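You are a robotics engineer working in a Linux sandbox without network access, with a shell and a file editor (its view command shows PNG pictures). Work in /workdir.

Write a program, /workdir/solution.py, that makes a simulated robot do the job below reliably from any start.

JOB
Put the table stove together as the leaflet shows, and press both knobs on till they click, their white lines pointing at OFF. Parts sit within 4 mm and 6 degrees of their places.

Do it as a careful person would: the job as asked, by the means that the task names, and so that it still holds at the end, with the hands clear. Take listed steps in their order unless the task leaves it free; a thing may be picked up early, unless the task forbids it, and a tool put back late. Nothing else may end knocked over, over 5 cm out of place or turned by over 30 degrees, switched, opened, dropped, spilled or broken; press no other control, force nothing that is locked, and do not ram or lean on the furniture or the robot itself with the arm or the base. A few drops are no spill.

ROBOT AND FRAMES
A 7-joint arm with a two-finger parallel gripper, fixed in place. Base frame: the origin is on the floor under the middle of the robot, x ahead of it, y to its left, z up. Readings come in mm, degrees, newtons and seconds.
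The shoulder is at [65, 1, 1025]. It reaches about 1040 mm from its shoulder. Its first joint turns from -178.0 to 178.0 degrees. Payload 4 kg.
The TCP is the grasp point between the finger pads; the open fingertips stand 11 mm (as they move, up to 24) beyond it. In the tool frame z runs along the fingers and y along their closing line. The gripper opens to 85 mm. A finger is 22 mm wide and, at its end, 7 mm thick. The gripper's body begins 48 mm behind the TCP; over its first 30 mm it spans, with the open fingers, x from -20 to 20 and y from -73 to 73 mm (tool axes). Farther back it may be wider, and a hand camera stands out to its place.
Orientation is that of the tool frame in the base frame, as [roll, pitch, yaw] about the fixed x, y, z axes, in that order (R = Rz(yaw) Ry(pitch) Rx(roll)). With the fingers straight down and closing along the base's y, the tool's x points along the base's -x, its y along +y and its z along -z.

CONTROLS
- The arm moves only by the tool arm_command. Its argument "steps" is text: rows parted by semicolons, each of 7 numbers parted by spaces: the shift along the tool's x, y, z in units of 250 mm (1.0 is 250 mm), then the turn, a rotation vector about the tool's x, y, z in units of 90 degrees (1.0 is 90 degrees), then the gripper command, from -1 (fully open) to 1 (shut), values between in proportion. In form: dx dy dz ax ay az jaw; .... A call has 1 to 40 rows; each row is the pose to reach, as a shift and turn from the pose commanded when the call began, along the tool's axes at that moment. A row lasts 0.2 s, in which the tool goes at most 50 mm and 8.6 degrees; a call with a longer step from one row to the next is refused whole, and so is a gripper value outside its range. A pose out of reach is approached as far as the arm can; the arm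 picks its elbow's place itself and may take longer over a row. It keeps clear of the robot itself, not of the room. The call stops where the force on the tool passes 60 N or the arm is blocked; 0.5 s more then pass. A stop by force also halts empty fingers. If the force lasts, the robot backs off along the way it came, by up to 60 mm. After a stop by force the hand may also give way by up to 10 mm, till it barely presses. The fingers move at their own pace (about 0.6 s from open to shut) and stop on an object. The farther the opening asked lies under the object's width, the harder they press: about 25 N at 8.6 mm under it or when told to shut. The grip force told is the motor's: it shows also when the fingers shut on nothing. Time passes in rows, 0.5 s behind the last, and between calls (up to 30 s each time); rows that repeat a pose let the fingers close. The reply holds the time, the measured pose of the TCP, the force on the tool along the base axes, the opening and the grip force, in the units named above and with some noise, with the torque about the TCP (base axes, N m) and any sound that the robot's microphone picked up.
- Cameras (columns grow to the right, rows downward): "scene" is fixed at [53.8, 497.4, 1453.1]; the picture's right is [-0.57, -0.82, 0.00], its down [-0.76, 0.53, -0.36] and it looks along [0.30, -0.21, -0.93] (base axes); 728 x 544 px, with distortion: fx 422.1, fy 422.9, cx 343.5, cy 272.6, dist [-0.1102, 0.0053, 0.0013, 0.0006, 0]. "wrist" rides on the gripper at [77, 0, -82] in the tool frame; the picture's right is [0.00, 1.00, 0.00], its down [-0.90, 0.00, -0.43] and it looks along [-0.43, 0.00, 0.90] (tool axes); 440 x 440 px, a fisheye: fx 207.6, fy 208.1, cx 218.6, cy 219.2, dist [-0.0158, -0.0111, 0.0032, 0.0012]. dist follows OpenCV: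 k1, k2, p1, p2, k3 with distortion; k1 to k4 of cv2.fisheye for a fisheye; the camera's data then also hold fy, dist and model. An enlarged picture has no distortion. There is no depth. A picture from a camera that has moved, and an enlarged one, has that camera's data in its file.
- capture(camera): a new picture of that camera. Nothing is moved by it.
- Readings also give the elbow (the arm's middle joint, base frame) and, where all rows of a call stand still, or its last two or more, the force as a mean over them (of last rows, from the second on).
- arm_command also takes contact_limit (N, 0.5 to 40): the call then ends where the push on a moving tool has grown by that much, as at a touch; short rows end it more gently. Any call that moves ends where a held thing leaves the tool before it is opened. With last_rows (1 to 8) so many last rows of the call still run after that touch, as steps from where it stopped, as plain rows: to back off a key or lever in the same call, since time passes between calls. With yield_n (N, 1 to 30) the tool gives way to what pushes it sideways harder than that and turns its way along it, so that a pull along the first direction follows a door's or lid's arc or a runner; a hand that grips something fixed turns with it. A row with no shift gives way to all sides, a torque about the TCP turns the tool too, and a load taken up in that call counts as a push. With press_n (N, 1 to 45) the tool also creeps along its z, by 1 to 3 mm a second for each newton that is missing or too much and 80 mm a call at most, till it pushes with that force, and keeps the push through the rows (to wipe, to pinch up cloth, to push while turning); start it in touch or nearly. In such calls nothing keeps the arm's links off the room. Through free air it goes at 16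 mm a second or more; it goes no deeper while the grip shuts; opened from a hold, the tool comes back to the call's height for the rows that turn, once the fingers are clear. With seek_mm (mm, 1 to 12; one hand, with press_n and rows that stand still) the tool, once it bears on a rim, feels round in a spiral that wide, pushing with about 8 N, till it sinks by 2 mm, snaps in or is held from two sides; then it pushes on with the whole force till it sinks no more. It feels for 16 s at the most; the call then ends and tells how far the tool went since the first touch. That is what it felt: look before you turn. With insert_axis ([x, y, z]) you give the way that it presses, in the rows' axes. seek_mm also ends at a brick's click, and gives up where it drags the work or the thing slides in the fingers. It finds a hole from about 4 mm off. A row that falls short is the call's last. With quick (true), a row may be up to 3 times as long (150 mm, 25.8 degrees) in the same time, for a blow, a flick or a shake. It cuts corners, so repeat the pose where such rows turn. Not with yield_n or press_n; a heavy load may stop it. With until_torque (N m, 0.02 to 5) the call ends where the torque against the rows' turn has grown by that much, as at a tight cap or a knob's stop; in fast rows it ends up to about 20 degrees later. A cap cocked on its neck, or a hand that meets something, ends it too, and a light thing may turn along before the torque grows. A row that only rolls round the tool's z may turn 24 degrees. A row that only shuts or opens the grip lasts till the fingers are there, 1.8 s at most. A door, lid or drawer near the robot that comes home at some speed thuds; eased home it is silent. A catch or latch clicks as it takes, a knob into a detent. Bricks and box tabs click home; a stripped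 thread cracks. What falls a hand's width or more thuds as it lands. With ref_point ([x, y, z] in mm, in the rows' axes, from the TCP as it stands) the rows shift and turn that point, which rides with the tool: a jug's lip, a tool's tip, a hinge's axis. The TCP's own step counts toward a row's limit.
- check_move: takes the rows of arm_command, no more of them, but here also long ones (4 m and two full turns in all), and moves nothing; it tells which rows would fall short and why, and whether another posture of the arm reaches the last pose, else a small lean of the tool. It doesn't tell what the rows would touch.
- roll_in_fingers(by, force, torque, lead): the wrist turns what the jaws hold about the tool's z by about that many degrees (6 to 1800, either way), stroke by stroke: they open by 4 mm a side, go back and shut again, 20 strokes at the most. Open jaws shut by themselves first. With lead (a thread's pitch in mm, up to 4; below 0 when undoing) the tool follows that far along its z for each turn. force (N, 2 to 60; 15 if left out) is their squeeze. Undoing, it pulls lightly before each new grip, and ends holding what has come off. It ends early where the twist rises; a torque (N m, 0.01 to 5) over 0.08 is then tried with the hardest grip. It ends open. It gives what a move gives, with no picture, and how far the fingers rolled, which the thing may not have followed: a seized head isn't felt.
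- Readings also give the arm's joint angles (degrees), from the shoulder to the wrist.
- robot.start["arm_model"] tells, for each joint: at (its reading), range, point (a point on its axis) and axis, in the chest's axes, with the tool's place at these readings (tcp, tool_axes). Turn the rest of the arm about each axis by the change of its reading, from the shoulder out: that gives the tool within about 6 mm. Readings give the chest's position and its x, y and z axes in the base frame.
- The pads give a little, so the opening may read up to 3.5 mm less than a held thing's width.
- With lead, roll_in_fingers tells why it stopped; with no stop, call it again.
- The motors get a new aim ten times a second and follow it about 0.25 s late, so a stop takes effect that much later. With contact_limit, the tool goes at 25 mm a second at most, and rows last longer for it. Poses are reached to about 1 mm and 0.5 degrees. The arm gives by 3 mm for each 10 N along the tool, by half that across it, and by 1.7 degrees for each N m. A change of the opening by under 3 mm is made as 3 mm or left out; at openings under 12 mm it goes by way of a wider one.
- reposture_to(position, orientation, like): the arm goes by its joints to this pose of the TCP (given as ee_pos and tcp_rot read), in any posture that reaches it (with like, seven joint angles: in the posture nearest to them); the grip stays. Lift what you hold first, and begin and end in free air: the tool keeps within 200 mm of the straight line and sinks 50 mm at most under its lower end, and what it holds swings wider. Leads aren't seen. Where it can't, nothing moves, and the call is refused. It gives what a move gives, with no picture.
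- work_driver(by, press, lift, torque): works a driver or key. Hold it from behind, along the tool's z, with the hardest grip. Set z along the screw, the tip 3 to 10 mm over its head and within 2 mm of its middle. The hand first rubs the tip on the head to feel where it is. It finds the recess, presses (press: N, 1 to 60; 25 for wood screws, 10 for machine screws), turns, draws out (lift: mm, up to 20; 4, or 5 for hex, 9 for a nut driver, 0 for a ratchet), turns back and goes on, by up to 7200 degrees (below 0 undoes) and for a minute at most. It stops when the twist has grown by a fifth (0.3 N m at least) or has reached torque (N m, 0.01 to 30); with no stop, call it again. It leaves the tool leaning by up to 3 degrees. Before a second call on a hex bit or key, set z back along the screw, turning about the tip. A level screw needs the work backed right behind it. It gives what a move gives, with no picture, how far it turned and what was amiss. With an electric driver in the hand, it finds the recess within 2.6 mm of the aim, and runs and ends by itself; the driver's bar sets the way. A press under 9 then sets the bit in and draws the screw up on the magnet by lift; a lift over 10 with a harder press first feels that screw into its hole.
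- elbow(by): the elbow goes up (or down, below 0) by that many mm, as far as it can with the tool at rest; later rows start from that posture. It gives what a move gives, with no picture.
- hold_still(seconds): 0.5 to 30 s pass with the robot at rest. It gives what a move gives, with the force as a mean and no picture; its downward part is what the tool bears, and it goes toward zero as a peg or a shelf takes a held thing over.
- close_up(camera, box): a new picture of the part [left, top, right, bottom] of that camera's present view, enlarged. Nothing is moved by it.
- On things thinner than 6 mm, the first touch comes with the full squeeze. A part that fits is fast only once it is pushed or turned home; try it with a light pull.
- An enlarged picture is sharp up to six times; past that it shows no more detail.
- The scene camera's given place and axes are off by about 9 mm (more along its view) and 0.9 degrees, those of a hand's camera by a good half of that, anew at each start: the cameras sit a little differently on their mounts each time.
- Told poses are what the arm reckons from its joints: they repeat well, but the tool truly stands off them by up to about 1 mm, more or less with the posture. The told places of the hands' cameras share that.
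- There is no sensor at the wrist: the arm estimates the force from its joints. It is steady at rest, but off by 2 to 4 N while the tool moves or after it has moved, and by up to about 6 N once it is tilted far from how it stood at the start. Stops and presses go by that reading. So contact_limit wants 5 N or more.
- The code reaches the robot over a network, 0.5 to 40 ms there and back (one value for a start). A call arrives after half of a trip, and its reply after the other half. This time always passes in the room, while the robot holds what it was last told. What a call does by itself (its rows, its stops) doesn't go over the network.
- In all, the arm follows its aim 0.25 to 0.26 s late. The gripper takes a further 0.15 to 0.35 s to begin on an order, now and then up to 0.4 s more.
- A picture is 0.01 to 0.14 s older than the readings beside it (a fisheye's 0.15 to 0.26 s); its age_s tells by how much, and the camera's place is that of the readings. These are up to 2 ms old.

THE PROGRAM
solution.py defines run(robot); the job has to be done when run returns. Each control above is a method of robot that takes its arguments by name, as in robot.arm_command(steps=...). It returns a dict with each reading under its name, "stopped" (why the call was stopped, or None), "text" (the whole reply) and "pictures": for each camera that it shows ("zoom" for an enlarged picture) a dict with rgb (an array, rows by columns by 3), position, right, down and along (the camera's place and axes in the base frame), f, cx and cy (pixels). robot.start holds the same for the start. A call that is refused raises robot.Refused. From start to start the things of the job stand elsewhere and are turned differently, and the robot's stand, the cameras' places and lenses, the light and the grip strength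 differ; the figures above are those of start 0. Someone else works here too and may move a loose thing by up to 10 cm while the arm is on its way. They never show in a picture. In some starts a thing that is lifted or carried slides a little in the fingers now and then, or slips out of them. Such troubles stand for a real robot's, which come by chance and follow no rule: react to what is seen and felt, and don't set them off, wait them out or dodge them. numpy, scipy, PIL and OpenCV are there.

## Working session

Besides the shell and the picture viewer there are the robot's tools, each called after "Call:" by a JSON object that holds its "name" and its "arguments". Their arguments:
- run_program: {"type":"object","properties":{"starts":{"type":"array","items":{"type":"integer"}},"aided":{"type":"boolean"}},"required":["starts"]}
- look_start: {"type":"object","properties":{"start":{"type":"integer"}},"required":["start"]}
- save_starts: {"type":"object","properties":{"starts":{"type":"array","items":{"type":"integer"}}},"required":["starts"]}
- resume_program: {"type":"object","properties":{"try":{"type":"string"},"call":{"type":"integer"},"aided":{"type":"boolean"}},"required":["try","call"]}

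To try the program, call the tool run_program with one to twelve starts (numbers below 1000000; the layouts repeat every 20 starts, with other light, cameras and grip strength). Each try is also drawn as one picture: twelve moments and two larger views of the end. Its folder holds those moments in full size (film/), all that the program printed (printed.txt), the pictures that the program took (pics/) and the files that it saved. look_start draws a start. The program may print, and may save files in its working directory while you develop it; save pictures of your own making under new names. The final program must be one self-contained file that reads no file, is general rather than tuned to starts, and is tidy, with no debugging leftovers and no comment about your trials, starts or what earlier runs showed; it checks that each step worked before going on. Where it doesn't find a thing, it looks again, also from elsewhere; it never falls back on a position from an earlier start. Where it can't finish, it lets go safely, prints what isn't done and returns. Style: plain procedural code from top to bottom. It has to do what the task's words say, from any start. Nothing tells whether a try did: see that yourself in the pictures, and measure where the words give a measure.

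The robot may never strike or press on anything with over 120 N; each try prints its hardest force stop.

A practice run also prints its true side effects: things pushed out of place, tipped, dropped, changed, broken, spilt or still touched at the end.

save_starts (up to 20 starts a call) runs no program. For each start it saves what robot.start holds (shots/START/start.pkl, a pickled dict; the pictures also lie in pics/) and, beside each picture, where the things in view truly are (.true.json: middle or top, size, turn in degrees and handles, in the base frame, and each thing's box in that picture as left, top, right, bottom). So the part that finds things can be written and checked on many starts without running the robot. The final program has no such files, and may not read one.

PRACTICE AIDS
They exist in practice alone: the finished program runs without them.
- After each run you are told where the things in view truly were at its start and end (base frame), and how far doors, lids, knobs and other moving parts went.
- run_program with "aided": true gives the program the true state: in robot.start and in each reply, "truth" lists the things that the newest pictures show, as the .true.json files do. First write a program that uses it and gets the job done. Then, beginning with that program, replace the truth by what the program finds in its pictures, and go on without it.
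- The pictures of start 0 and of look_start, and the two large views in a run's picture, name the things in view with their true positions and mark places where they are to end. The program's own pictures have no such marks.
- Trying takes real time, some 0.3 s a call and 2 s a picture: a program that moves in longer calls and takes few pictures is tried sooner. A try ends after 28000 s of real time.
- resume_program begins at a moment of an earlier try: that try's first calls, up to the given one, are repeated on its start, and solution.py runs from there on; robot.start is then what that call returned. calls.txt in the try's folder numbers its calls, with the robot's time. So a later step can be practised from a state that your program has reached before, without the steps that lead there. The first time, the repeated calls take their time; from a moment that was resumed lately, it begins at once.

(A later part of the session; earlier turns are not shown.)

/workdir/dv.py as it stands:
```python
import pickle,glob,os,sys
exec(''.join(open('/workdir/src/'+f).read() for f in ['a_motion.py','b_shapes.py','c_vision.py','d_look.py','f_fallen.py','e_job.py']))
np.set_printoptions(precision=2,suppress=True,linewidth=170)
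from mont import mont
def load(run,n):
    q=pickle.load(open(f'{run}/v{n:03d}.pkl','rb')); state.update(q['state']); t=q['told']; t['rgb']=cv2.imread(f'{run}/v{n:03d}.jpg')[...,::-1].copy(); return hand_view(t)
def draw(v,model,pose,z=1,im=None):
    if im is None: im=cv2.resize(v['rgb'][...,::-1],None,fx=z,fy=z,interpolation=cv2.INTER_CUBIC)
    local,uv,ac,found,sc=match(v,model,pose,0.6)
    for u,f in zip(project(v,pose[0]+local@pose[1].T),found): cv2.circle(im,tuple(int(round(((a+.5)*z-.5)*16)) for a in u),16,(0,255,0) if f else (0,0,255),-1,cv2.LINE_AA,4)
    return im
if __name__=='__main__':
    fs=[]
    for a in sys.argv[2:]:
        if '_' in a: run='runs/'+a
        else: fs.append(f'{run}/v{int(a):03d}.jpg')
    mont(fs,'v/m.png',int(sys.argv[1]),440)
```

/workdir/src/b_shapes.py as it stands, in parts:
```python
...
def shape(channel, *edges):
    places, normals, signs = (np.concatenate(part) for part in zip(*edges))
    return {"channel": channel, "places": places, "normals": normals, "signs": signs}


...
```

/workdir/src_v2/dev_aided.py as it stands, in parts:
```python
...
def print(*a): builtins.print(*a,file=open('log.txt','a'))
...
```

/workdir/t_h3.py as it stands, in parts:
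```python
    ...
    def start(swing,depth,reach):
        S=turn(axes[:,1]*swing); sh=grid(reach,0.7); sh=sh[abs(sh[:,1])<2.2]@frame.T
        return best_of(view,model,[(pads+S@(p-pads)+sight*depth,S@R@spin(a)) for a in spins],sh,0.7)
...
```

View /workdir/v/m.png

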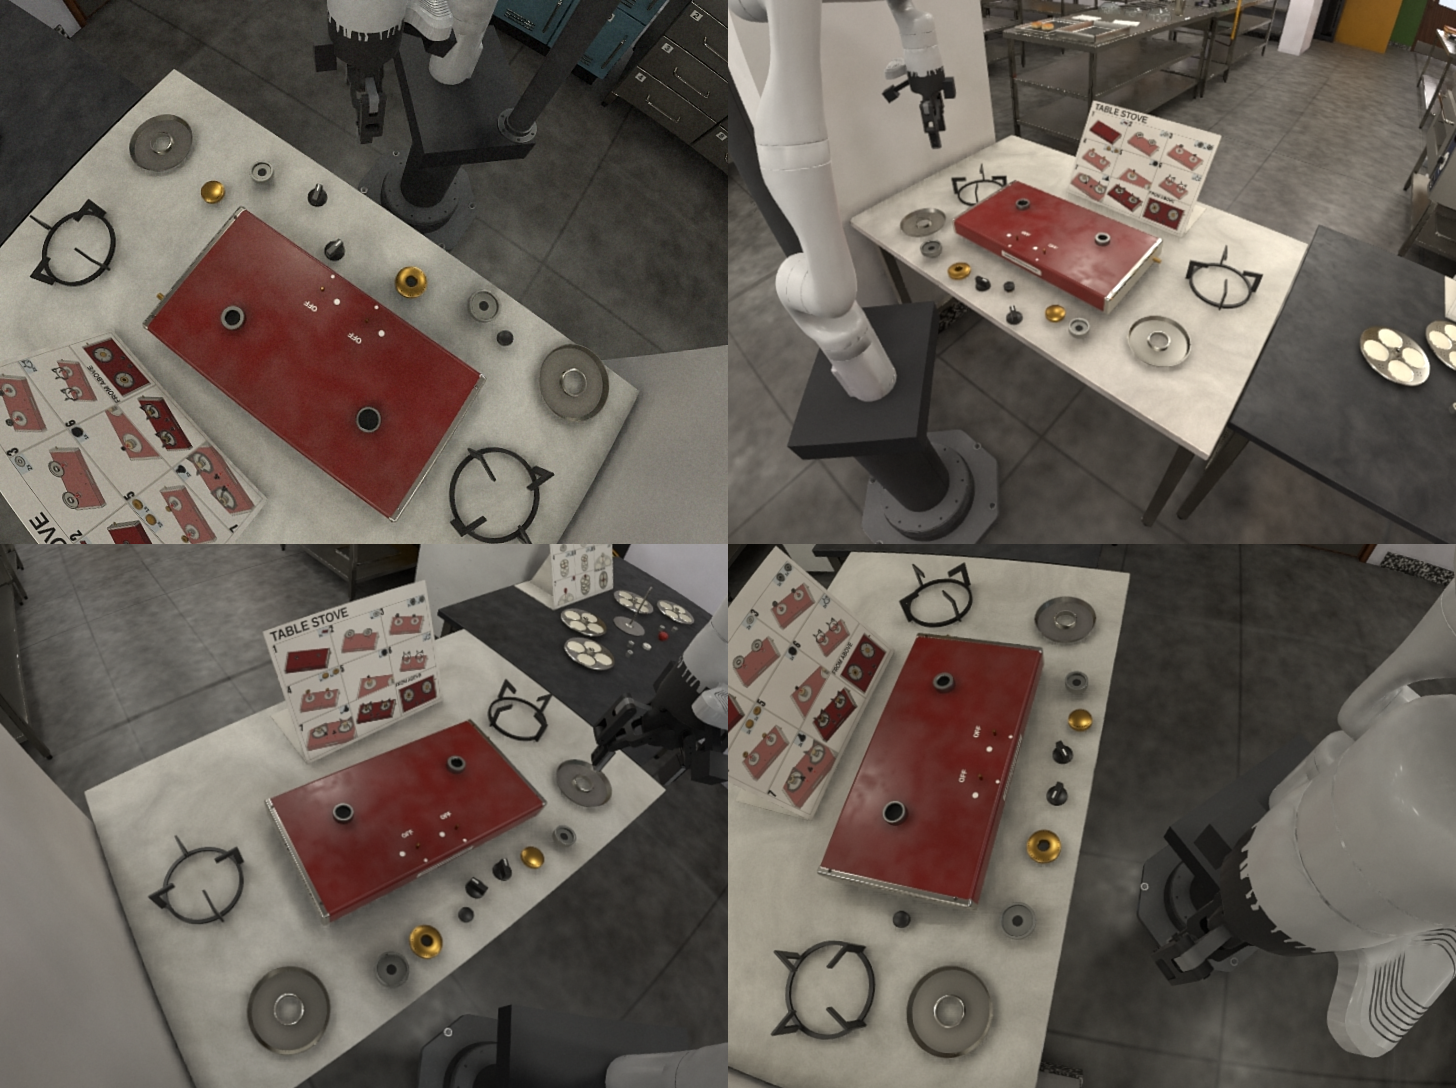

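```bash
cd /workdir && for s in 5 2 17 8 0; do echo == $s; grep -E "TIPPED|find_fallen|turn_up|STOP|SHORT|fit_part  ->" runs/020_start$s/log.txt | grep -v "fit_part  -> True" | sed 's/burner //; s/\.0,/,/g' | cut -c1-165 | awk '!(/find_fallen.*None/ && ++n>2)' | head -44; done
```

```text
== 5
[150 p41] turn_up  -> [560.1 404.7 840.5] [27.4, 35.3, -15.4, 121.4, -8.4, -36.6, 13.6]
[157 p45] TIPPED large cup 90 None []
[208 p54] turn_up  -> [558.5 404.8 835.1] [33.6, 36.2, -7.5, 122.2, -5.1, -37.9, 7.5]
[216 p58] TIPPED small cup 90 None [('small cup', [600, 413, 828.0], 52)]
 [232 p68] find_fallen (small cup) -> None 
 [241 p75] find_fallen (small cup) -> None 
 [268 p95] find_fallen (small cup) -> [474.8 196.9 748.4]y170.2t178.5 
 [280 p95] turn_up  -> [569.7 415.3 834.7] [28.4, 38, -14.8, 120.2, -8.9, -38.1, 14.6]
 [302 p107] find_fallen (small cup) -> [606.8 411.2 835. ]y-34.5t52.8 
 [308 p107] turn_up  -> [606.8 411.2 835. ] [47.8, 57.5, 25, 33.8, -11.6, 87.5, -68.5]
 [328 p118] find_fallen (small cup) -> [606.9 411.1 834.6]y-32.9t54.7 
 [343 p118] turn_up  -> [599.9 448.3 839.3] [62.2, 42.5, 33.2, 111.9, 24.3, -34.5, -37.7]
[401 p131] turn_up  -> [558.8 405.5 879.7] [47.7, 27.8, 11.7, 120.4, 8.9, -28, -11.3]
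[415 p140] find_fallen (large head) -> [512.6 357.2 820.1]y-170.6t179.7 
[416 p140] TIPPED large head 90 [512.6 357.2 820.1]y-170.6t179.7 [('large head', [513, 357, 820.0], 180), ('small burner head', [564, 412, 833.0], 90)]
[428 p140] turn_up  -> [558.8 405.6 865.4] [32.5, 53, -21.2, 39.9, 16.6, 89.3, -6.7]
[433 p142] TIPPED large head 180 None [('small head', [564, 412, 834.0], 90)]
[500 p163] SHORT [911.9 286.7 939.3] [845.6 342.8 938.4] [9.9, 78.6, -44.5, 5.1, 6.7, 72.8, 59.4] ut of reach, approached as far as the arm can: row 16 (row 16: join
== 2
[153 p47] turn_up  -> [437.8 521.5 840. ] [39.4, 35.9, -19.5, 121.1, -11, -36.6, 18.4]
[168 p57] find_fallen (large cup) -> [479.1 539.  836.6]y-24.2t50.7 
[169 p57] TIPPED large cup 90 [479.1 539.  836.6]y-24.2t50.7 [('large cup', [473, 542, 831.0], 49)]
[180 p57] turn_up  -> [ 82.6 562.4 766.1] [98.5, 33.3, 11.6, 101.9, -2.5, 25.6, -13.2]
[197 p68] find_fallen (large cup) -> [165.4 475.9 747.3]y-179.8t179.7 
[198 p68] TIPPED large cup None [165.4 475.9 747.3]y-179.8t179.7 [('large cup', [82, 555, 761.0], 49)]
[215 p79] find_fallen (large cup) -> [165.6 475.9 747.4]y173.9t179.4 
[227 p79] turn_up  -> [438.6 519.6 841.2] [74.4, 35.1, 28.7, 123.3, 18.3, -38.1, -26.7]
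[243 p90] find_fallen (large cup) -> [455.1 544.6 818.7]y173.2t179.5 
[258 p90] turn_up  -> [437.5 520.9 839.2] [26.4, 40.4, -38.8, 121.7, -22.9, -41.2, 37.1]
[275 p100] find_fallen (large cup) -> [460.3 542.7 818.7]y-177.5t179.6 
[287 p100] turn_up  -> [437.5 520.7 841.9] [91.9, 44.5, 55.6, 123.6, 33, -46.1, -52.8]
[302 p110] find_fallen (large cup) -> [454.9 543.5 818.4]y-171.3t179.9 
[317 p110] turn_up  -> [438.  520.8 840.3] [25.1, 41.6, -41.2, 121.4, 155.4, 41.8, -140.3]
[332 p120] find_fallen (large cup) -> [454.1 542.8 818.4]y179.6t179.6 
[347 p120] turn_up  -> [438.5 520.6 841. ] [25.4, 40.7, -41, 121, 154.2, 40.7, -139.3]
[363 p131] find_fallen (large cup) -> [454.1 549.5 818.3]y-171.5t179.9 
[378 p131] turn_up  -> [436.9 520.7 838. ] [54, 33.2, -0.1, 122.2, -0.2, -35, 0.2]
[392 p141] find_fallen (large cup) -> None 
[407 p151] find_fallen (large cup) -> None 
 [435 p167] find_fallen (large cup) -> [452.7 543.3 818.5]y179.6t179.7 
 [450 p167] turn_up  -> [436.7 521.  841.6] [81.3, 37.4, 38.2, 123.2, 23.3, -39.6, -35.8]
 [466 p178] find_fallen (large cup) -> [453.  547.3 818.5]y173.3t179.7 
 [478 p178] turn_up  -> [437.6 520.4 838.2] [37.2, 36.3, -23.2, 121.8, -14.4, -37.7, 22.6]
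 [493 p188] find_fallen (large cup) -> [457.3 546.6 819.1]y176.8t179.2 
 [508 p188] turn_up  -> [437.3 520.7 839.8] [84.3, 39.3, 42.5, 123.6, -155.2, 41.5, 140.7]
 [523 p198] find_fallen (large cup) -> [455.7 542.6 818.7]y179.3t179.7 
 [538 p198] turn_up  -> [437.  521.  840.5] [23, 42.8, -45.1, 121, -28.1, -42.7, 44.7]
 [554 p209] find_fallen (large cup) -> [450.2 550.8 818.4]y176.0t179.8 
  [556 p209] SHORT [446.9 553.  930.6] [437.8 543.3 929.7] [35.8, 77.4, -106.3, 46.2, -87.7, -105.8, 175.1] out of reach, approached as far as the arm can: row 9 (ro
  [558 p209] SHORT [446.9 553.  833.7] [437.8 543.4 930. ] [35.8, 77.4, -106.3, 46.2, -87.8, -105.8, 175.1] out of reach, approached as far as the arm can: row 1 (ro
  [559 p209] SHORT [ 437.8  543.4 1019. ] [438.6 541.9 936.8] [35.6, 75.7, -103.5, 45.5, -90.8, -105, 175.2] out of reach, approached as far as the arm can: row 1 (r
 [559 p209] turn_up  -> [450.2 550.8 818.4] [35.6, 75.7, -103.5, 45.5, -90.8, -105, 175.2]
 [560 p209] SHORT [438.6 541.9 980.6] [439.2 541.4 943.1] [35.8, 75.2, -103.5, 44.7, -91, -105.4, 175.6] out of reach, approached as far as the arm can: row 1 (row 1
 [577 p220] find_fallen (large cup) -> [450.  550.2 818.8]y173.5t179.5 
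 [592 p220] turn_up  -> [437.7 520.2 838.1] [35.1, 36.6, -26.1, 121.6, -16.4, -37.4, 25.1]
 [622 p241] find_fallen (large cup) -> [ 85.3 561.1 765.9]y69.7t51.9 
 [637 p241] turn_up  -> [448.9 529.5 854.3] [52.2, 32.4, -2.1, 88, 2.6, 29.7, -2.1]
 [653 p252] find_fallen (large cup) -> [463.8 544.7 818.7]y171.4t179.1 
 [659 p252] turn_up  -> [463.8 544.7 818.7] [45.1, 61.1, 5.8, 24.1, -25.1, 97.5, -83.6]
 [674 p262] find_fallen (large cup) -> [463.9 544.6 818.8]y-177.3t179.5 
 [680 p262] turn_up  -> [463.9 544.6 818.8] [60.3, 57.9, -10, 31.5, 28.6, 91.8, 87.8]
 [696 p273] find_fallen (large cup) -> [464.  544.6 818.6]y173.9t179.8 
 [702 p273] turn_up  -> [464.  544.6 818.6] [44.5, 62.9, 2.1, 20.5, -21.6, 99.5, -82.6]
== 17
 [137 p42] SHORT [131.2 388.9 859. ] [134.1 390.8 930.3] [73.9, 21.6, -43.9, 135.4, 84.7, 56.3, -140.6] out of reach, approached as far as the arm can: row 1 (row 1:
 [139 p42] SHORT [131.2 388.9 770. ] [134.1 390.8 930.4] [73.9, 21.6, -43.9, 135.4, 84.7, 56.3, -140.6] out of reach, approached as far as the arm can: row 1 (row 1:
 [140 p42] SHORT [ 134.1  390.8 1019.4] [132.7 390.6 955.4] [54.3, 57.4, -98.9, 132.7, 86.3, 110.1, -141.7] out of reach, approached as far as the arm can: row 2 (ro
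[140 p42] turn_up  -> [140.  394.  764.2] [54.3, 57.4, -98.9, 132.7, 86.3, 110.1, -141.7]
[149 p46] TIPPED large cup 90 None []
[202 p55] turn_up  -> [434.1 332.3 835.3] [38.4, 47.8, -6.8, 59.5, 4.2, 92.8, -2.8]
[209 p59] TIPPED small cup 90 None []
[260 p68] turn_up  -> [476.7 376.6 838.5] [14.8, 35.5, -36, 136, -16.1, -49.6, 26.6]
[265 p70] TIPPED large head 90 None []
[315 p79] turn_up  -> [435.6 332.6 834.7] [54.1, 50.2, 29.9, 58.2, -18.6, 96.3, 13.2]
[321 p82] TIPPED small head 90 None []
[377 p91] turn_up  -> [476.9 375.2 825.6] [76.1, 45.9, 48.6, 139.6, 21.4, -61.6, -38.5]
[394 p102] find_fallen (cap) -> [470.2 377.1 824. ]y157.7t87.6 
[395 p102] TIPPED cap 90 [470.2 377.1 824. ]y157.7t87.6 [('simmer cap', [473, 380, 824.0], 90)]
[409 p102] turn_up  -> [348.  228.5 754.1] [84.8, 46, 72.3, 120.5, 125.2, -57.3, -153.3]
[427 p113] find_fallen (cap) -> [348.5 228.5 753.4]y136.4t89.7 
[428 p113] TIPPED cap None [348.5 228.5 753.4]y136.4t89.7 [('simmer cap', [352, 230, 754.0], 90)]
[445 p124] find_fallen (cap) -> None 
[457 p133] find_fallen (cap) -> None 
[531 p182] find_fallen (cap) -> [348.8 228.3 753.4]y87.0t90.1 
[548 p182] turn_up  -> [477.2 376.  825. ] [10.5, 47.6, -44.7, 137.2, -20, -61.2, 37.1]
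[711 p216] turn_up  -> [517.8 418.6 831.5] [45, 36, 4, 126.9, 2.7, -42.5, -3.7]
[727 p226] find_fallen (knob) -> [508.4 409.1 820. ]y42.6t119.1 
[728 p226] TIPPED knob 100 [508.4 409.1 820. ]y42.6t119.1 [('stove knob', [509, 410, 822.0], 121)]
[745 p237] find_fallen (knob) -> [507.8 409.  820.2]y41.5t118.9 
[751 p237] turn_up  -> [507.8 409.  820.2] [49.7, 34.3, 9.6, 129.8, 4.4, -44, -7.6]
[834 p298] find_fallen (knob) -> [508.2 409.3 819.9]y42.1t119.2 
[840 p298] turn_up  -> [508.2 409.3 819.9] [21.8, 38.5, -29, 128.4, -16.4, -46.3, 25.5]
[857 p309] find_fallen (knob) -> [508.  409.2 820. ]y42.6t119.0 
[863 p309] turn_up  -> [508.  409.2 820. ] [21.3, 38.1, -28.7, 128.6, -14.7, -45.6, 24.1]
 [1026 p429] find_fallen (knob) -> [508.1 409.3 819.9]y42.1t119.0 
 [1032 p429] turn_up  -> [508.1 409.3 819.9] [35.4, 35.2, -9.5, 129.3, -5.4, -44.8, 7.8]
[1130 p500] fit_part  -> False 
== 8
[150 p42] turn_up  -> [450.4 409.8 839.6] [49.5, 59.3, 13.1, 32.7, -9.9, 108.8, 4.2]
[156 p45] TIPPED large cup 90 None []
[209 p54] turn_up  -> [448.8 408.8 833.4] [48, 59.5, 6.7, 35.2, -4.9, 105.7, 2.7]
[217 p58] TIPPED small cup 90 None []
[267 p67] turn_up  -> [451.  408.7 838.4] [18.5, 35.6, -37, 135.1, -17.4, -48.7, 27.8]
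[273 p70] TIPPED large head 90 None []
[332 p81] turn_up  -> [449.6 409.1 833. ] [51.5, 60.4, 19.8, 33.7, -14.9, 107.2, 5.9]
[339 p84] TIPPED small head 90 None []
 [377 p93] SHORT [290.6 308.5 821.2] [290.3 308.2 846.6] [111.1, 47.3, 19.4, 133.1, 79.7, 46, -175.9] out of reach, approached as far as the arm can: row 4 (row 4: t
 [379 p93] SHORT [290.6 308.5 763.2] [290.  308.4 846.8] [111, 47.2, 19.4, 133.1, 79.7, 46.1, -175.9] out of reach, approached as far as the arm can: row 1 (row 1: t
 [380 p93] SHORT [290.  308.4 904.8] [289.8 308.5 891.2] [111, 38.7, 19.3, 133.1, 75, 49.7, -165.9] out of reach, approached as far as the arm can: row 4 (row 4: the
[380 p93] turn_up  -> [304.9 308.5 751.9] [111, 38.7, 19.3, 133.1, 75, 49.7, -165.9]
[388 p97] TIPPED cap 90 None []
[565 p132] turn_up  -> [451.5 408.7 834. ] [45, 60.4, -3.5, 34.2, 2.3, 105.3, -0.6]
[581 p142] find_fallen (knob) -> [462.  418.3 816.5]y-135.7t119.3 
[582 p142] TIPPED knob 100 [462.  418.3 816.5]y-135.7t119.3 [('stove knob', [462, 419, 822.0], 121)]
[598 p152] find_fallen (knob) -> [462.  418.2 816.6]y-134.4t119.2 
[610 p152] turn_up  -> [484.6 437.4 830.8] [47, 35.6, 2.3, 129.7, 2.7, -45.5, -3.0]
== 0
[149 p42] turn_up  -> [469.3 455.  839. ] [9.2, 47.5, -56.7, 126.2, -30.4, -50.4, 52.4]
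[156 p46] TIPPED large cup 90 None []
[210 p55] turn_up  -> [469.1 455.4 834.9] [12, 47.8, -51.9, 127.2, -26, -51.4, 46.8]
[218 p59] TIPPED small cup 90 None []
 [259 p68] SHORT [254.7 425.5 852. ] [254.5 424.  926.6] [37.9, 73.5, -101.2, 82, -106.2, -117.3, 175.4] out of reach, approached as far as the arm can: row 1 (row 1
 [261 p68] SHORT [254.7 425.5 763. ] [253.3 422.2 910.9] [38.1, 75.6, -101.5, 83.9, -104.4, -117.5, 175.2] out of reach, approached as far as the arm can: row 4 (row
 [262 p68] SHORT [253.3 422.2 999.9] [251.2 422.  925.5] [38.3, 74, -102, 83.5, -105.4, -118, 175.1] out of reach, approached as far as the arm can: row 2 (row 2: jo
[262 p68] turn_up  -> [257.8 423.  750.2] [38.3, 74, -102, 83.5, -105.4, -118, 175.1]
[263 p68] SHORT [251.2 422.  979.7] [250.5 420.5 933.5] [38.1, 72.5, -101.3, 83.1, -106.8, -117.5, 175.5] out of reach, approached as far as the arm can: row 1 (row 
[270 p71] TIPPED large head 90 None []
[320 p80] turn_up  -> [458.4 444.6 834.6] [72.1, 36.3, 33.3, 132.1, 17.6, -47.2, -26.8]
[336 p90] find_fallen (small head) -> [454.9 440.2 833.2]y-104.0t85.9 
[337 p90] TIPPED small head 90 [454.9 440.2 833.2]y-104.0t85.9 [('small head', [455, 443, 834.0], 90)]
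[352 p90] turn_up  -> [458.5 444.4 822.7] [63.9, 36.8, 21.4, 131.8, 10.1, -47.9, -17.1]
[368 p100] find_fallen (small head) -> [458.5 444.2 818.5]y-170.8t179.5 
[369 p100] TIPPED small head 180 [458.5 444.2 818.5]y-170.8t179.5 [('small head', [458, 445, 819.0], 180)]
[384 p100] turn_up  -> [433.1 223.6 748.7] [28, 32, -4, 105.8, 3.2, 41.9, -28.6]
[399 p109] find_fallen (small head) -> [433.8 223.3 748. ]y170.2t179.7 
[400 p109] TIPPED small head None [433.8 223.3 748. ]y170.2t179.7 [('small head', [433, 224, 749.0], 180)]
[415 p118] find_fallen (small head) -> [433.8 223.6 748.1]y173.5t179.4 
[429 p118] turn_up  -> [501.2 486.8 834.8] [79.2, 44.2, 46.4, 122.1, 27.3, -45.6, -45.2]
[490 p129] turn_up  -> [458.8 445.8 823.4] [39.8, 58.5, -26.9, 43.6, 21.6, 91.7, -9.8]
[498 p133] TIPPED cap 90 None [('simmer cap', [457, 440, 823.0], 57)]
 [532 p140] SHORT [429.4 605.  952.4] [428.1 603.8 943.7] [58.6, 71.4, -25.2, 2.4, 25.8, 104.8, -0.9] out of reach, approached as far as the arm can: row 4 (row 4: j
[666 p164] turn_up  -> [543.9 528.2 832.4] [84.6, 56.9, 60.7, 110.1, 37.5, -46.4, -68.7]
[673 p167] TIPPED knob 100 None [('simmer cap', [427, 602, 865.0], 60), ('stove knob', [534, 518, 822.0], 121)]
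 [690 p176] find_fallen (knob) -> None 
 [700 p184] find_fallen (knob) -> None 
 [762 p225] find_fallen (knob) -> [534.3 517.2 819.9]y45.9t118.7 
 [776 p225] turn_up  -> [490.7 475.7 832.4] [80.3, 45.7, 47.3, 124.3, 25.8, -48, -44.4]
```

```bash
cd /workdir && grep -A12 "TIPPED cap None" runs/020_start17/log.txt | cut -c1-170 | grep -v measure; grep -A9 "TIPPED knob" runs/020_start0/log.txt | cut -c1-170| grep -v measure;  grep -B6 "TIPPED knob" runs/020_start0/log.txt | cut -c1-170; grep -B5 -A10 "TIPPED small cup" runs/020_start5/log.txt | cut -c1-170;  grep -B1 -A1 "p237\] turn_up" runs/020_start17/log.txt | cut -c1-200; awk '$1>=745 && $1<=751' runs/020_start17/joints.txt; python3 dv.py 4 020_start17 118 119 237 020_start0 171 172 020_start5 63 64 65
```

```text
[428 p113] TIPPED cap None [348.5 228.5 753.4]y136.4t89.7 [('simmer cap', [352.0, 230.0, 754.0], 90)]
[435 p117] look_around  -> None support[265, 697]0.73 support[880, 173]0.70 knob[357, 137]0.76 knob[283, 253]0.71
 [441 p123] fit_lying (cap [350.  229.9 740.2]) -> ([350.3 228.5 754.3]y-60.5t93.9 0.83) 
 [445 p124] fit_lying (cap [350.  229.9 740.2]) -> ([348.9 228.2 753.5]y-166.5t65.4 0.56) 
 [445 p124] fit_lying (cap [179.  199.9 740.2]) -> ([180.  198.5 754.2]y178.4t85.6 0.51) 
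 [445 p124] fit_lying (cap [347.5 142.4 740.2]) -> ([348.3 137.5 754.4]y-179.3t59.7 0.41) 
 [445 p124] fit_lying (cap [279.  246.4 740.2]) -> ([279.5 246.6 746.9]y-175.1t177.9 0.62) 
 [445 p124] fit_lying (cap [464.  188.9 810.2]) -> ([463.6 190.1 825.5]y35.5t52.7 0.59) 
[445 p124] find_fallen (cap) -> None 
[673 p167] TIPPED knob 100 None [('simmer cap', [427.0, 602.0, 865.0], 60), ('stove knob', [534.0, 518.0, 822.0], 121)]
[673 p167] > fit_part (knob (45.00 -95.30) 1)
 [673 p167] plan_grip  -> (16.00 -12 44.24) 
 [675 p167] move_by_joints ([ 415.   401.2 1016.3]) -> None [58.5, 25.3, 14.9, 80.9, -6.6, 64.5, 0.9]
 [679 p168] look_around  -> None 
 [684 p170] look_around  -> None 
  [690 p176] fit_lying (knob [455.4 357.7 739.7]) -> ([455.1 358.8 751.4]y39.4t124.6 0.55) 
  [690 p176] fit_lying (knob [390.4 424.2 739.7]) -> ([383.7 430.2 751.9]y48.6t123.3 0.56) 
  [690 p176] fit_lying (knob [333.4 503.2 739.7]) -> ([330.7 507.  751.2]y37.5t120.1 0.55) 
[650 p164] measure (knob [393.3 292.7 739.7]y168.0t0.0 12) -> ([393.1 291.9 739.7]y171.5t0.0 0.93) 
[650 p164] plan_grip  -> (351.53 0 134.24) 
[666 p164] turn_up  -> [543.9 528.2 832.4] [84.6, 56.9, 60.7, 110.1, 37.5, -46.4, -68.7]
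 [671 p166] measure (knob [536.3 520.7 809.7]y0.0t0.0 3) -> ([535.6 519.  809.7]y-137.2t0.0 0.42) 
 [672 p167] measure (knob [403.8 628.2 809.7]y0.0t0.0 3) -> ([405.8 625.6 809.7]y-82.7t0.0 0.35) 
[672 p167] look_around  -> None knob[216, 336]0.50
[673 p167] TIPPED knob 100 None [('simmer cap', [427.0, 602.0, 865.0], 60), ('stove knob', [534.0, 518.0, 822.0], 121)]
[208 p54] turn_up  -> [558.5 404.8 835.1] [33.6, 36.2, -7.5, 122.2, -5.1, -37.9, 7.5]
 [213 p56] measure (small cup [295.7 416.1 741.6]y0.0t0.0 3) -> ([297.3 416.5 741.6]y0.0t0.0 0.31) 
 [214 p57] measure (small cup [532.7 261.1 741.6]y0.0t0.0 3) -> ([532.1 257.  741.6]y0.0t0.0 0.26) 
 [215 p58] measure (small cup [478.2 215.6 741.6]y0.0t0.0 3) -> ([479.4 214.7 741.6]y0.0t0.0 0.28) 
[215 p58] look_around  -> None support[927, 211]0.76 support[374, 811]0.70 cap[433, 309]0.84 small head[475, 200]0.74 large head[296, 416]0.68 knob[533, 246]0.71 knob[394
[216 p58] TIPPED small cup 90 None [('small burner cup', [600.0, 413.0, 828.0], 52)]
[216 p58] > fit_part (small cup (135.00 29.70) 1)
 [216 p58] plan_grip  -> (32.33 45 50.95) 
 [220 p59] look_around  -> None support[927, 211]0.76 support[374, 811]0.70 cap[433, 309]0.84 small head[475, 200]0.74 large head[296, 416]0.68 knob[533, 246]0.71 knob[39
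 [221 p60] measure (small cup [811.8 555.7 741.6]y0.0t0.0 12) -> ([800.1 548.2 743.1]y-0.3t8.2 0.36) 
  [226 p62] measure (small cup [850.7 697.7 741.6]y0.0t0.0 3) -> ([848.3 698.5 741.6]y0.0t0.0 0.26) 
 [226 p62] look_around  -> None support[927, 211]0.76 support[374, 811]0.70 cap[433, 309]0.84 small head[475, 200]0.74 large head[296, 416]0.68 knob[533, 246]0.71 knob[39
  [232 p68] fit_lying (small cup [796.9 558.9 741.6]) -> ([788.5 563.5 764.9]y-94.6t92.2 0.59) 
  [232 p68] fit_lying (small cup [832.9 490.9 741.6]) -> ([827.7 487.4 765.1]y52.8t91.7 0.58) 
  [232 p68] fit_lying (small cup [774.9 266.4 811.6]) -> ([772.2 271.7 835.4]y-2.5t57.4 0.43) 
  [232 p68] fit_lying (small cup [715.9 674.9 741.6]) -> ([718.8 685.5 765.2]y-170.8t90.9 0.48) 
 [745 p237] plan_turn  -> ([498.  400.1 830.9]y42.2t120.0 [476.4 375.1 833.6]y-137.6t38.9) 
[751 p237] turn_up  -> [507.8 409.  820.2] [49.7, 34.3, 9.6, 129.8, 4.4, -44.0, -7.6]
 [756 p239] measure (knob [378.  523.7 810.2]y0.0t0.0 3) -> ([379.1 523.2 810.2]y23.0t0.0 0.31) 
746 [32.9, 30.8, -12.8, 92.1, 8.8, 37.9, -2.4] [490.2 390.8 929.7]
747 [50.5, 31.9, 10.9, 129.3, 5.6, -41.0, -8.9] [498.1 399.4 930.9]
748 [50.1, 37.3, 10.5, 130.0, 4.7, -47.1, -8.7] [498.8 399.9 899.2]
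750 [49.2, 46.1, 9.4, 130.0, 3.9, -55.6, -8.6] [498.  400.3 847.8]
751 [49.7, 34.3, 9.6, 129.8, 4.4, -44.0, -7.6] [496.9 400.4 916.5]
```

View /workdir/v/m.png

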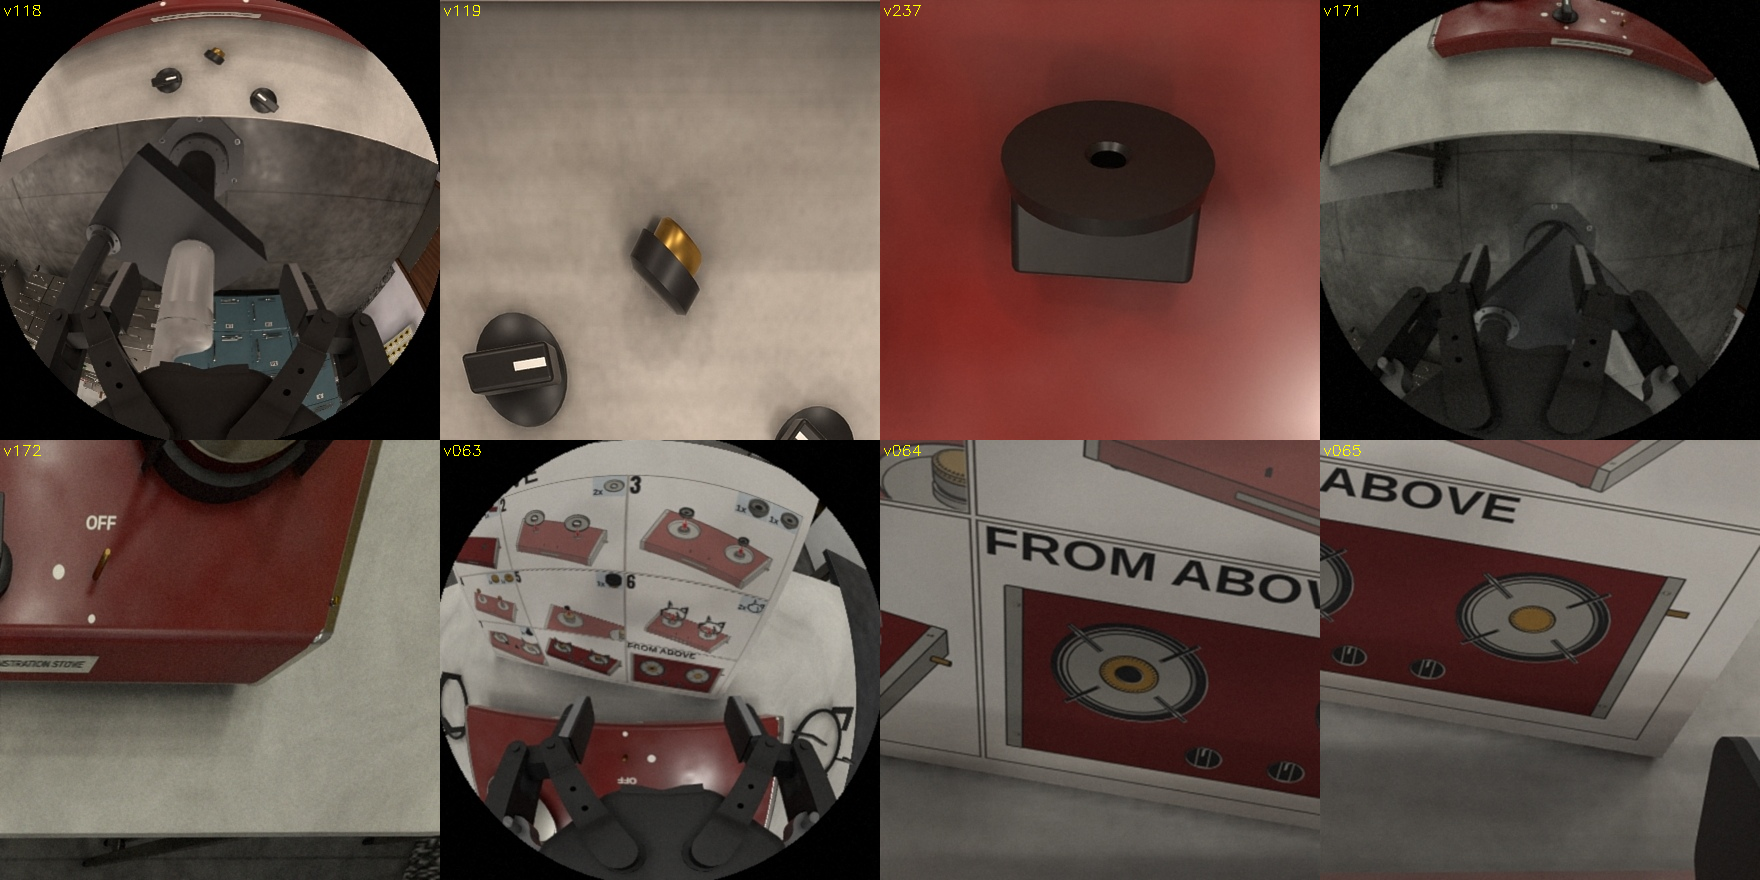

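```bash
cd /workdir
cat > solution.py <<'E'
def run(robot):
    r = robot.start; print(r["joint angles"], r["elbow"], r["ee_pos"])
    r = robot.elbow(by=200); print(r["text"][:420])
    r = robot.elbow(by=200); print(r["joint angles"], r["elbow"], r["ee_pos"], r["stopped"])
    import numpy as np
    from scipy.spatial.transform import Rotation
    R = Rotation.from_euler("xyz", r["tcp_rot"], degrees=True).as_matrix(); d = R.T @ (np.array([242.2, 381.4, 951.7]) - r["ee_pos"]) / 250
    r = robot.arm_command(steps="; ".join(" ".join(map(str, [*(d * s / 10), 0, 0, 0, -1])) for s in range(1, 11))); print(r["joint angles"], r["ee_pos"], r["stopped"])
E
```

```text
(no output)
```

Call:
{"name": "resume_program", "arguments": {"try": "020_start14", "call": 52}}

```text
start 14: the program ran to its end; ended at 55 s after 3 calls; force stops 0; side effects: none; picture: runs/021_start14/film.png
truly, at the start (base frame, mm): table stove middle [449.0, 584.0, 782.0], turned -44.0 degrees; drip tray middle [-20.0, 711.0, 746.0], turned -119.0 degrees; large burner cup middle [124.0, 550.0, 756.0], turned -142.0 degrees; large burner head middle [245.0, 485.0, 749.0], turned -50.0 degrees; pan support middle [165.0, 872.0, 772.0], turned -115.0 degrees; drip tray middle [710.0, 114.0, 746.0], turned -149.0 degrees; small burner cup middle [498.0, 228.0, 756.0], turned -157.0 degrees; small burner head middle [602.0, 250.0, 749.0], turned -14.0 degrees; pan support middle [886.0, 324.0, 772.0], turned 96.0 degrees; simmer cap middle [93.0, 612.0, 749.0], turned 56.0 degrees; stove knob middle [377.0, 403.0, 753.0], turned 127.0 degrees; stove knob middle [396.0, 287.0, 753.0], turned 155.0 degrees
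truly, at the end (base frame, mm): table stove middle [449.0, 584.0, 782.0], turned -44.0 degrees; drip tray middle [-20.0, 711.0, 746.0], turned -119.0 degrees; large burner cup middle [124.0, 550.0, 756.0], turned -142.0 degrees; large burner head middle [245.0, 485.0, 749.0], turned -50.0 degrees; pan support middle [165.0, 872.0, 772.0], turned -115.0 degrees; drip tray middle [710.0, 114.0, 746.0], turned -149.0 degrees; small burner cup middle [498.0, 228.0, 756.0], turned -157.0 degrees; small burner head middle [602.0, 250.0, 749.0], turned -14.0 degrees; pan support middle [886.0, 324.0, 772.0], turned 96.0 degrees; simmer cap middle [93.0, 612.0, 749.0], turned 56.0 degrees; stove knob middle [377.0, 403.0, 753.0], turned 127.0 degrees; stove knob middle [396.0, 287.0, 753.0], turned 155.0 degrees
[115.6, 40.5, 27.4, 70.5, -6.7, 62.4, -46.7] [-53.0, 251.1, 1343.0] [3.1, 609.8, 951.7]
t: 53.5
ee_pos: [3.1, 609.8, 951.7]
tcp_rot: [180.0, -15.2, 46.4]
ft_force: [-3.2, -1.6, 1.6]
moment: [0.05, -0.52, 0.2]
finger_gap: 85.1
grip_force: 0.0
joint angles: [115.6, 40.5, 27.4, 70.5, -6.7, 62.4, -46.7]
elbow: [-54.0, 251.0, 1343.0]
out of reach, approached as far as the arm can: row 1
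chest position: [0.0, -0.0, 1024.7]
chest axes: [[1.0, 0.0, 0.0], [0.0, 1.0, 0.0], [0.0, 0.0, 1.0]]
[115.6, 40.5, 27.4, 70.5, -6.7, 62.4, -46.7] [-53.0, 251.0, 1343.0] [3.1, 609.8, 951.7] None
[115.6, 40.5, 27.4, 70.5, -6.7, 62.4, -46.7] [3.1, 609.8, 951.7] None
```

```bash
cd /workdir && cat > solution.py <<'E'
def run(robot):
    print(robot.start["text"][:400])
    robot.close_up(camera="scene", box=[250, 60, 600, 360]); robot.capture(camera="wrist")
E
```

```text
(no output)
```

Call:
{"name": "resume_program", "arguments": {"try": "020_start17", "call": 750}}

```text
start 17: the program ran to its end; ended at 950 s after 2 calls; force stops 0; side effects: ts support large is still touched; picture: runs/022_start17/film.png
truly, at the start (base frame, mm): table stove middle [484.0, 368.0, 782.0], turned -44.0 degrees; drip tray middle [94.0, 546.0, 746.0], turned 48.0 degrees; large burner cup middle [140.0, 394.0, 756.0], turned -56.0 degrees; large burner head middle [220.0, 307.0, 749.0], turned -146.0 degrees; pan support middle [265.0, 695.0, 772.0], turned 130.0 degrees; drip tray middle [670.0, 23.0, 746.0], turned 59.0 degrees; small burner cup middle [498.0, 68.0, 756.0], turned -62.0 degrees; small burner head middle [452.0, 130.0, 749.0], turned 149.0 degrees; pan support middle [881.0, 173.0, 772.0], turned -159.0 degrees; simmer cap middle [349.0, 230.0, 749.0], turned -130.0 degrees; stove knob middle [282.0, 253.0, 753.0], turned -127.0 degrees; stove knob middle [357.0, 136.0, 753.0], turned 9.0 degrees
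truly, at the end (base frame, mm): table stove middle [484.0, 368.0, 782.0], turned -44.0 degrees; drip tray middle [400.0, 491.0, 816.0], turned 42.0 degrees; large burner cup middle [401.0, 491.0, 828.0], turned -77.0 degrees; large burner head middle [400.0, 491.0, 847.0], turned 156.0 degrees; pan support middle [399.0, 492.0, 842.0], turned 136.0 degrees; drip tray middle [595.0, 303.0, 816.0], turned 88.0 degrees; small burner cup middle [594.0, 303.0, 828.0], turned -33.0 degrees; small burner head middle [595.0, 303.0, 847.0], turned 132.0 degrees; pan support middle [596.0, 303.0, 842.0], turned -134.0 degrees; simmer cap middle [401.0, 491.0, 858.0], turned -139.0 degrees; stove knob middle [378.0, 338.0, 824.0], turned -44.0 degrees; stove knob middle [509.0, 410.0, 822.0], turned -138.0 degrees; stove leaflet middle [762.0, 585.0, 873.0], turned -44.0 degrees
t: 950.2
ee_pos: [498.0, 400.4, 847.7]
tcp_rot: [-179.2, -59.7, 41.5]
ft_force: [3.4, 1.1, -0.4]
moment: [-0.29, 0.47, -0.06]
finger_gap: 54.0
grip_force: 0.2
joint angles: [49.2, 46.1, 9.4, 130.0, 3.9, -55.6, -8.6]
elbow: [263.0, 226.1, 1316.1]
joints allow a turn about the tool's z of: [310.0, -310.0]
chest position: [-0.1, 0.1, 1024.8]
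chest axes: [[1.0, 0.0, 0.0], [0.0, 1.0, 0.0], [0.0, 0.0, 1
```

```bash
cd /workdir && ls runs/022_start17/pics; python3 -c "
import cv2,glob,numpy as np
fs=sorted(glob.glob('runs/022_start17/pics/*.png'))[-2:]
ims=[cv2.imread(f) for f in fs]; ims=[cv2.resize(i,(int(i.shape[1]*750/i.shape[0]),750),interpolation=cv2.INTER_CUBIC) for i in ims]
cv2.imwrite('v/m.png',np.hstack(ims))"; cat > solution.py <<'E'
def run(robot):
    r = robot.start
    for p in ([3.1, 609.8, 1000], [242.2, 381.4, 1000]):
        try:
            r = robot.reposture_to(position=p, orientation=[180.0, -15.2, 46.4], like=[95 if p[0] < 100 else 65, 25, 0, 70, 0, 85, -40]); print(r["joint angles"], r["ee_pos"], r["stopped"], r["t"])
        except robot.Refused as e: print("refused", e)
E
```

```text
807_zoom.json
807_zoom.png
808_wrist.json
808_wrist.png
```

View /workdir/v/m.png

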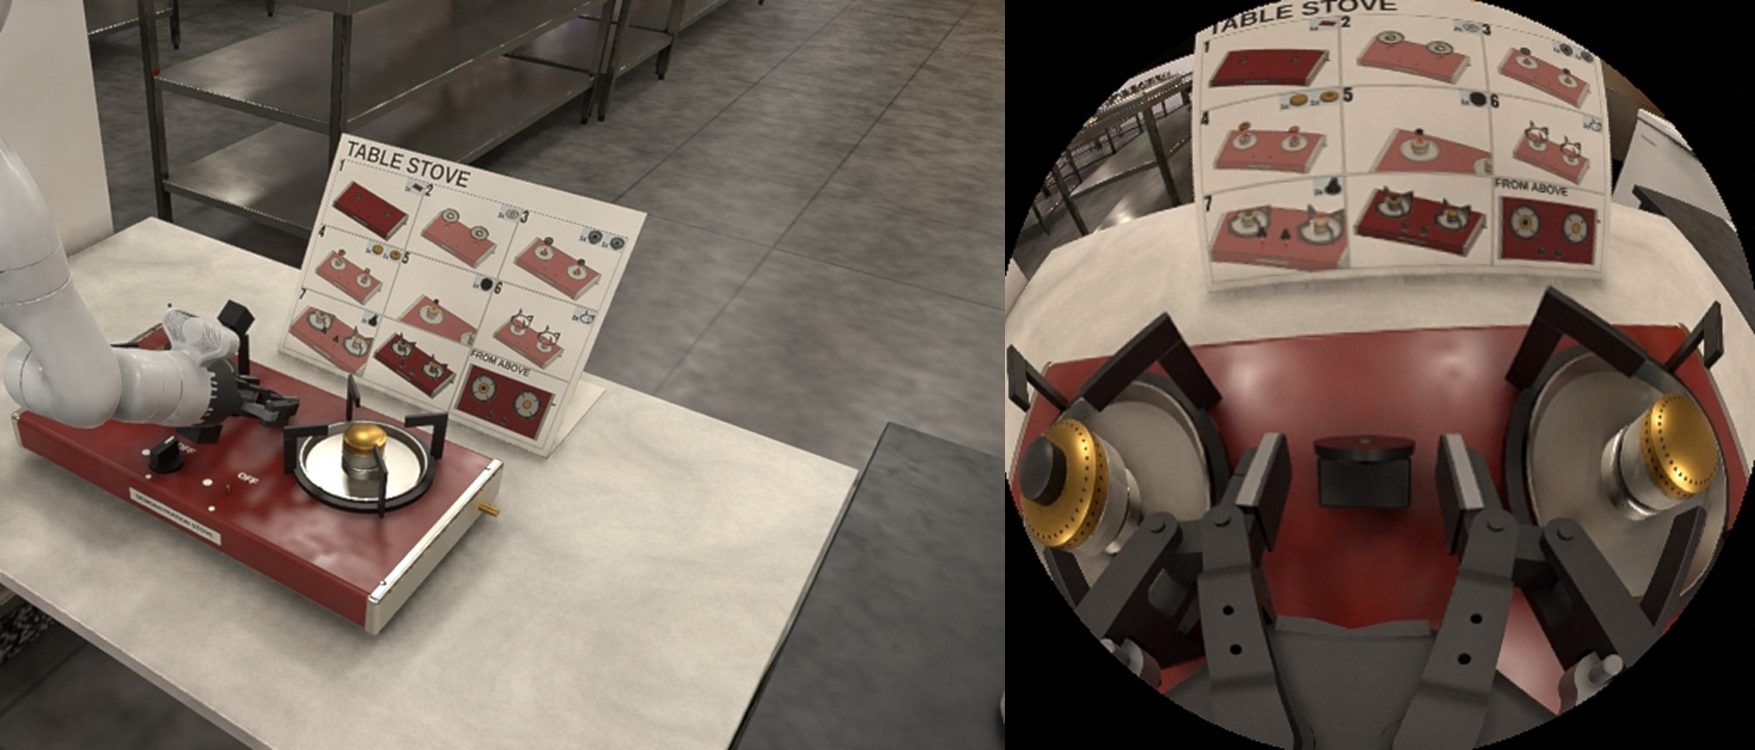

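Call:
{"name": "resume_program", "arguments": {"try": "020_start14", "call": 52}}

```text
start 14: the program ran to its end; ended at 57 s after 2 calls; force stops 0; side effects: none; picture: runs/023_start14/film.png
truly, at the start (base frame, mm): table stove middle [449.0, 584.0, 782.0], turned -44.0 degrees; drip tray middle [-20.0, 711.0, 746.0], turned -119.0 degrees; large burner cup middle [124.0, 550.0, 756.0], turned -142.0 degrees; large burner head middle [245.0, 485.0, 749.0], turned -50.0 degrees; pan support middle [165.0, 872.0, 772.0], turned -115.0 degrees; drip tray middle [710.0, 114.0, 746.0], turned -149.0 degrees; small burner cup middle [498.0, 228.0, 756.0], turned -157.0 degrees; small burner head middle [602.0, 250.0, 749.0], turned -14.0 degrees; pan support middle [886.0, 324.0, 772.0], turned 96.0 degrees; simmer cap middle [93.0, 612.0, 749.0], turned 56.0 degrees; stove knob middle [377.0, 403.0, 753.0], turned 127.0 degrees; stove knob middle [396.0, 287.0, 753.0], turned 155.0 degrees
truly, at the end (base frame, mm): table stove middle [449.0, 584.0, 782.0], turned -44.0 degrees; drip tray middle [-20.0, 711.0, 746.0], turned -119.0 degrees; large burner cup middle [124.0, 550.0, 756.0], turned -142.0 degrees; large burner head middle [245.0, 485.0, 749.0], turned -50.0 degrees; pan support middle [165.0, 872.0, 772.0], turned -115.0 degrees; drip tray middle [710.0, 114.0, 746.0], turned -149.0 degrees; small burner cup middle [498.0, 228.0, 756.0], turned -157.0 degrees; small burner head middle [602.0, 250.0, 749.0], turned -14.0 degrees; pan support middle [886.0, 324.0, 772.0], turned 96.0 degrees; simmer cap middle [93.0, 612.0, 749.0], turned 56.0 degrees; stove knob middle [377.0, 403.0, 753.0], turned 127.0 degrees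; stove knob middle [396.0, 287.0, 753.0], turned 155.0 degrees
refused it found no way there; nothing moved
[46.0, 10.6, -26.1, 107.1, 14.2, 50.2, -32.8] [242.3, 381.4, 1000.2] None 56.5
```

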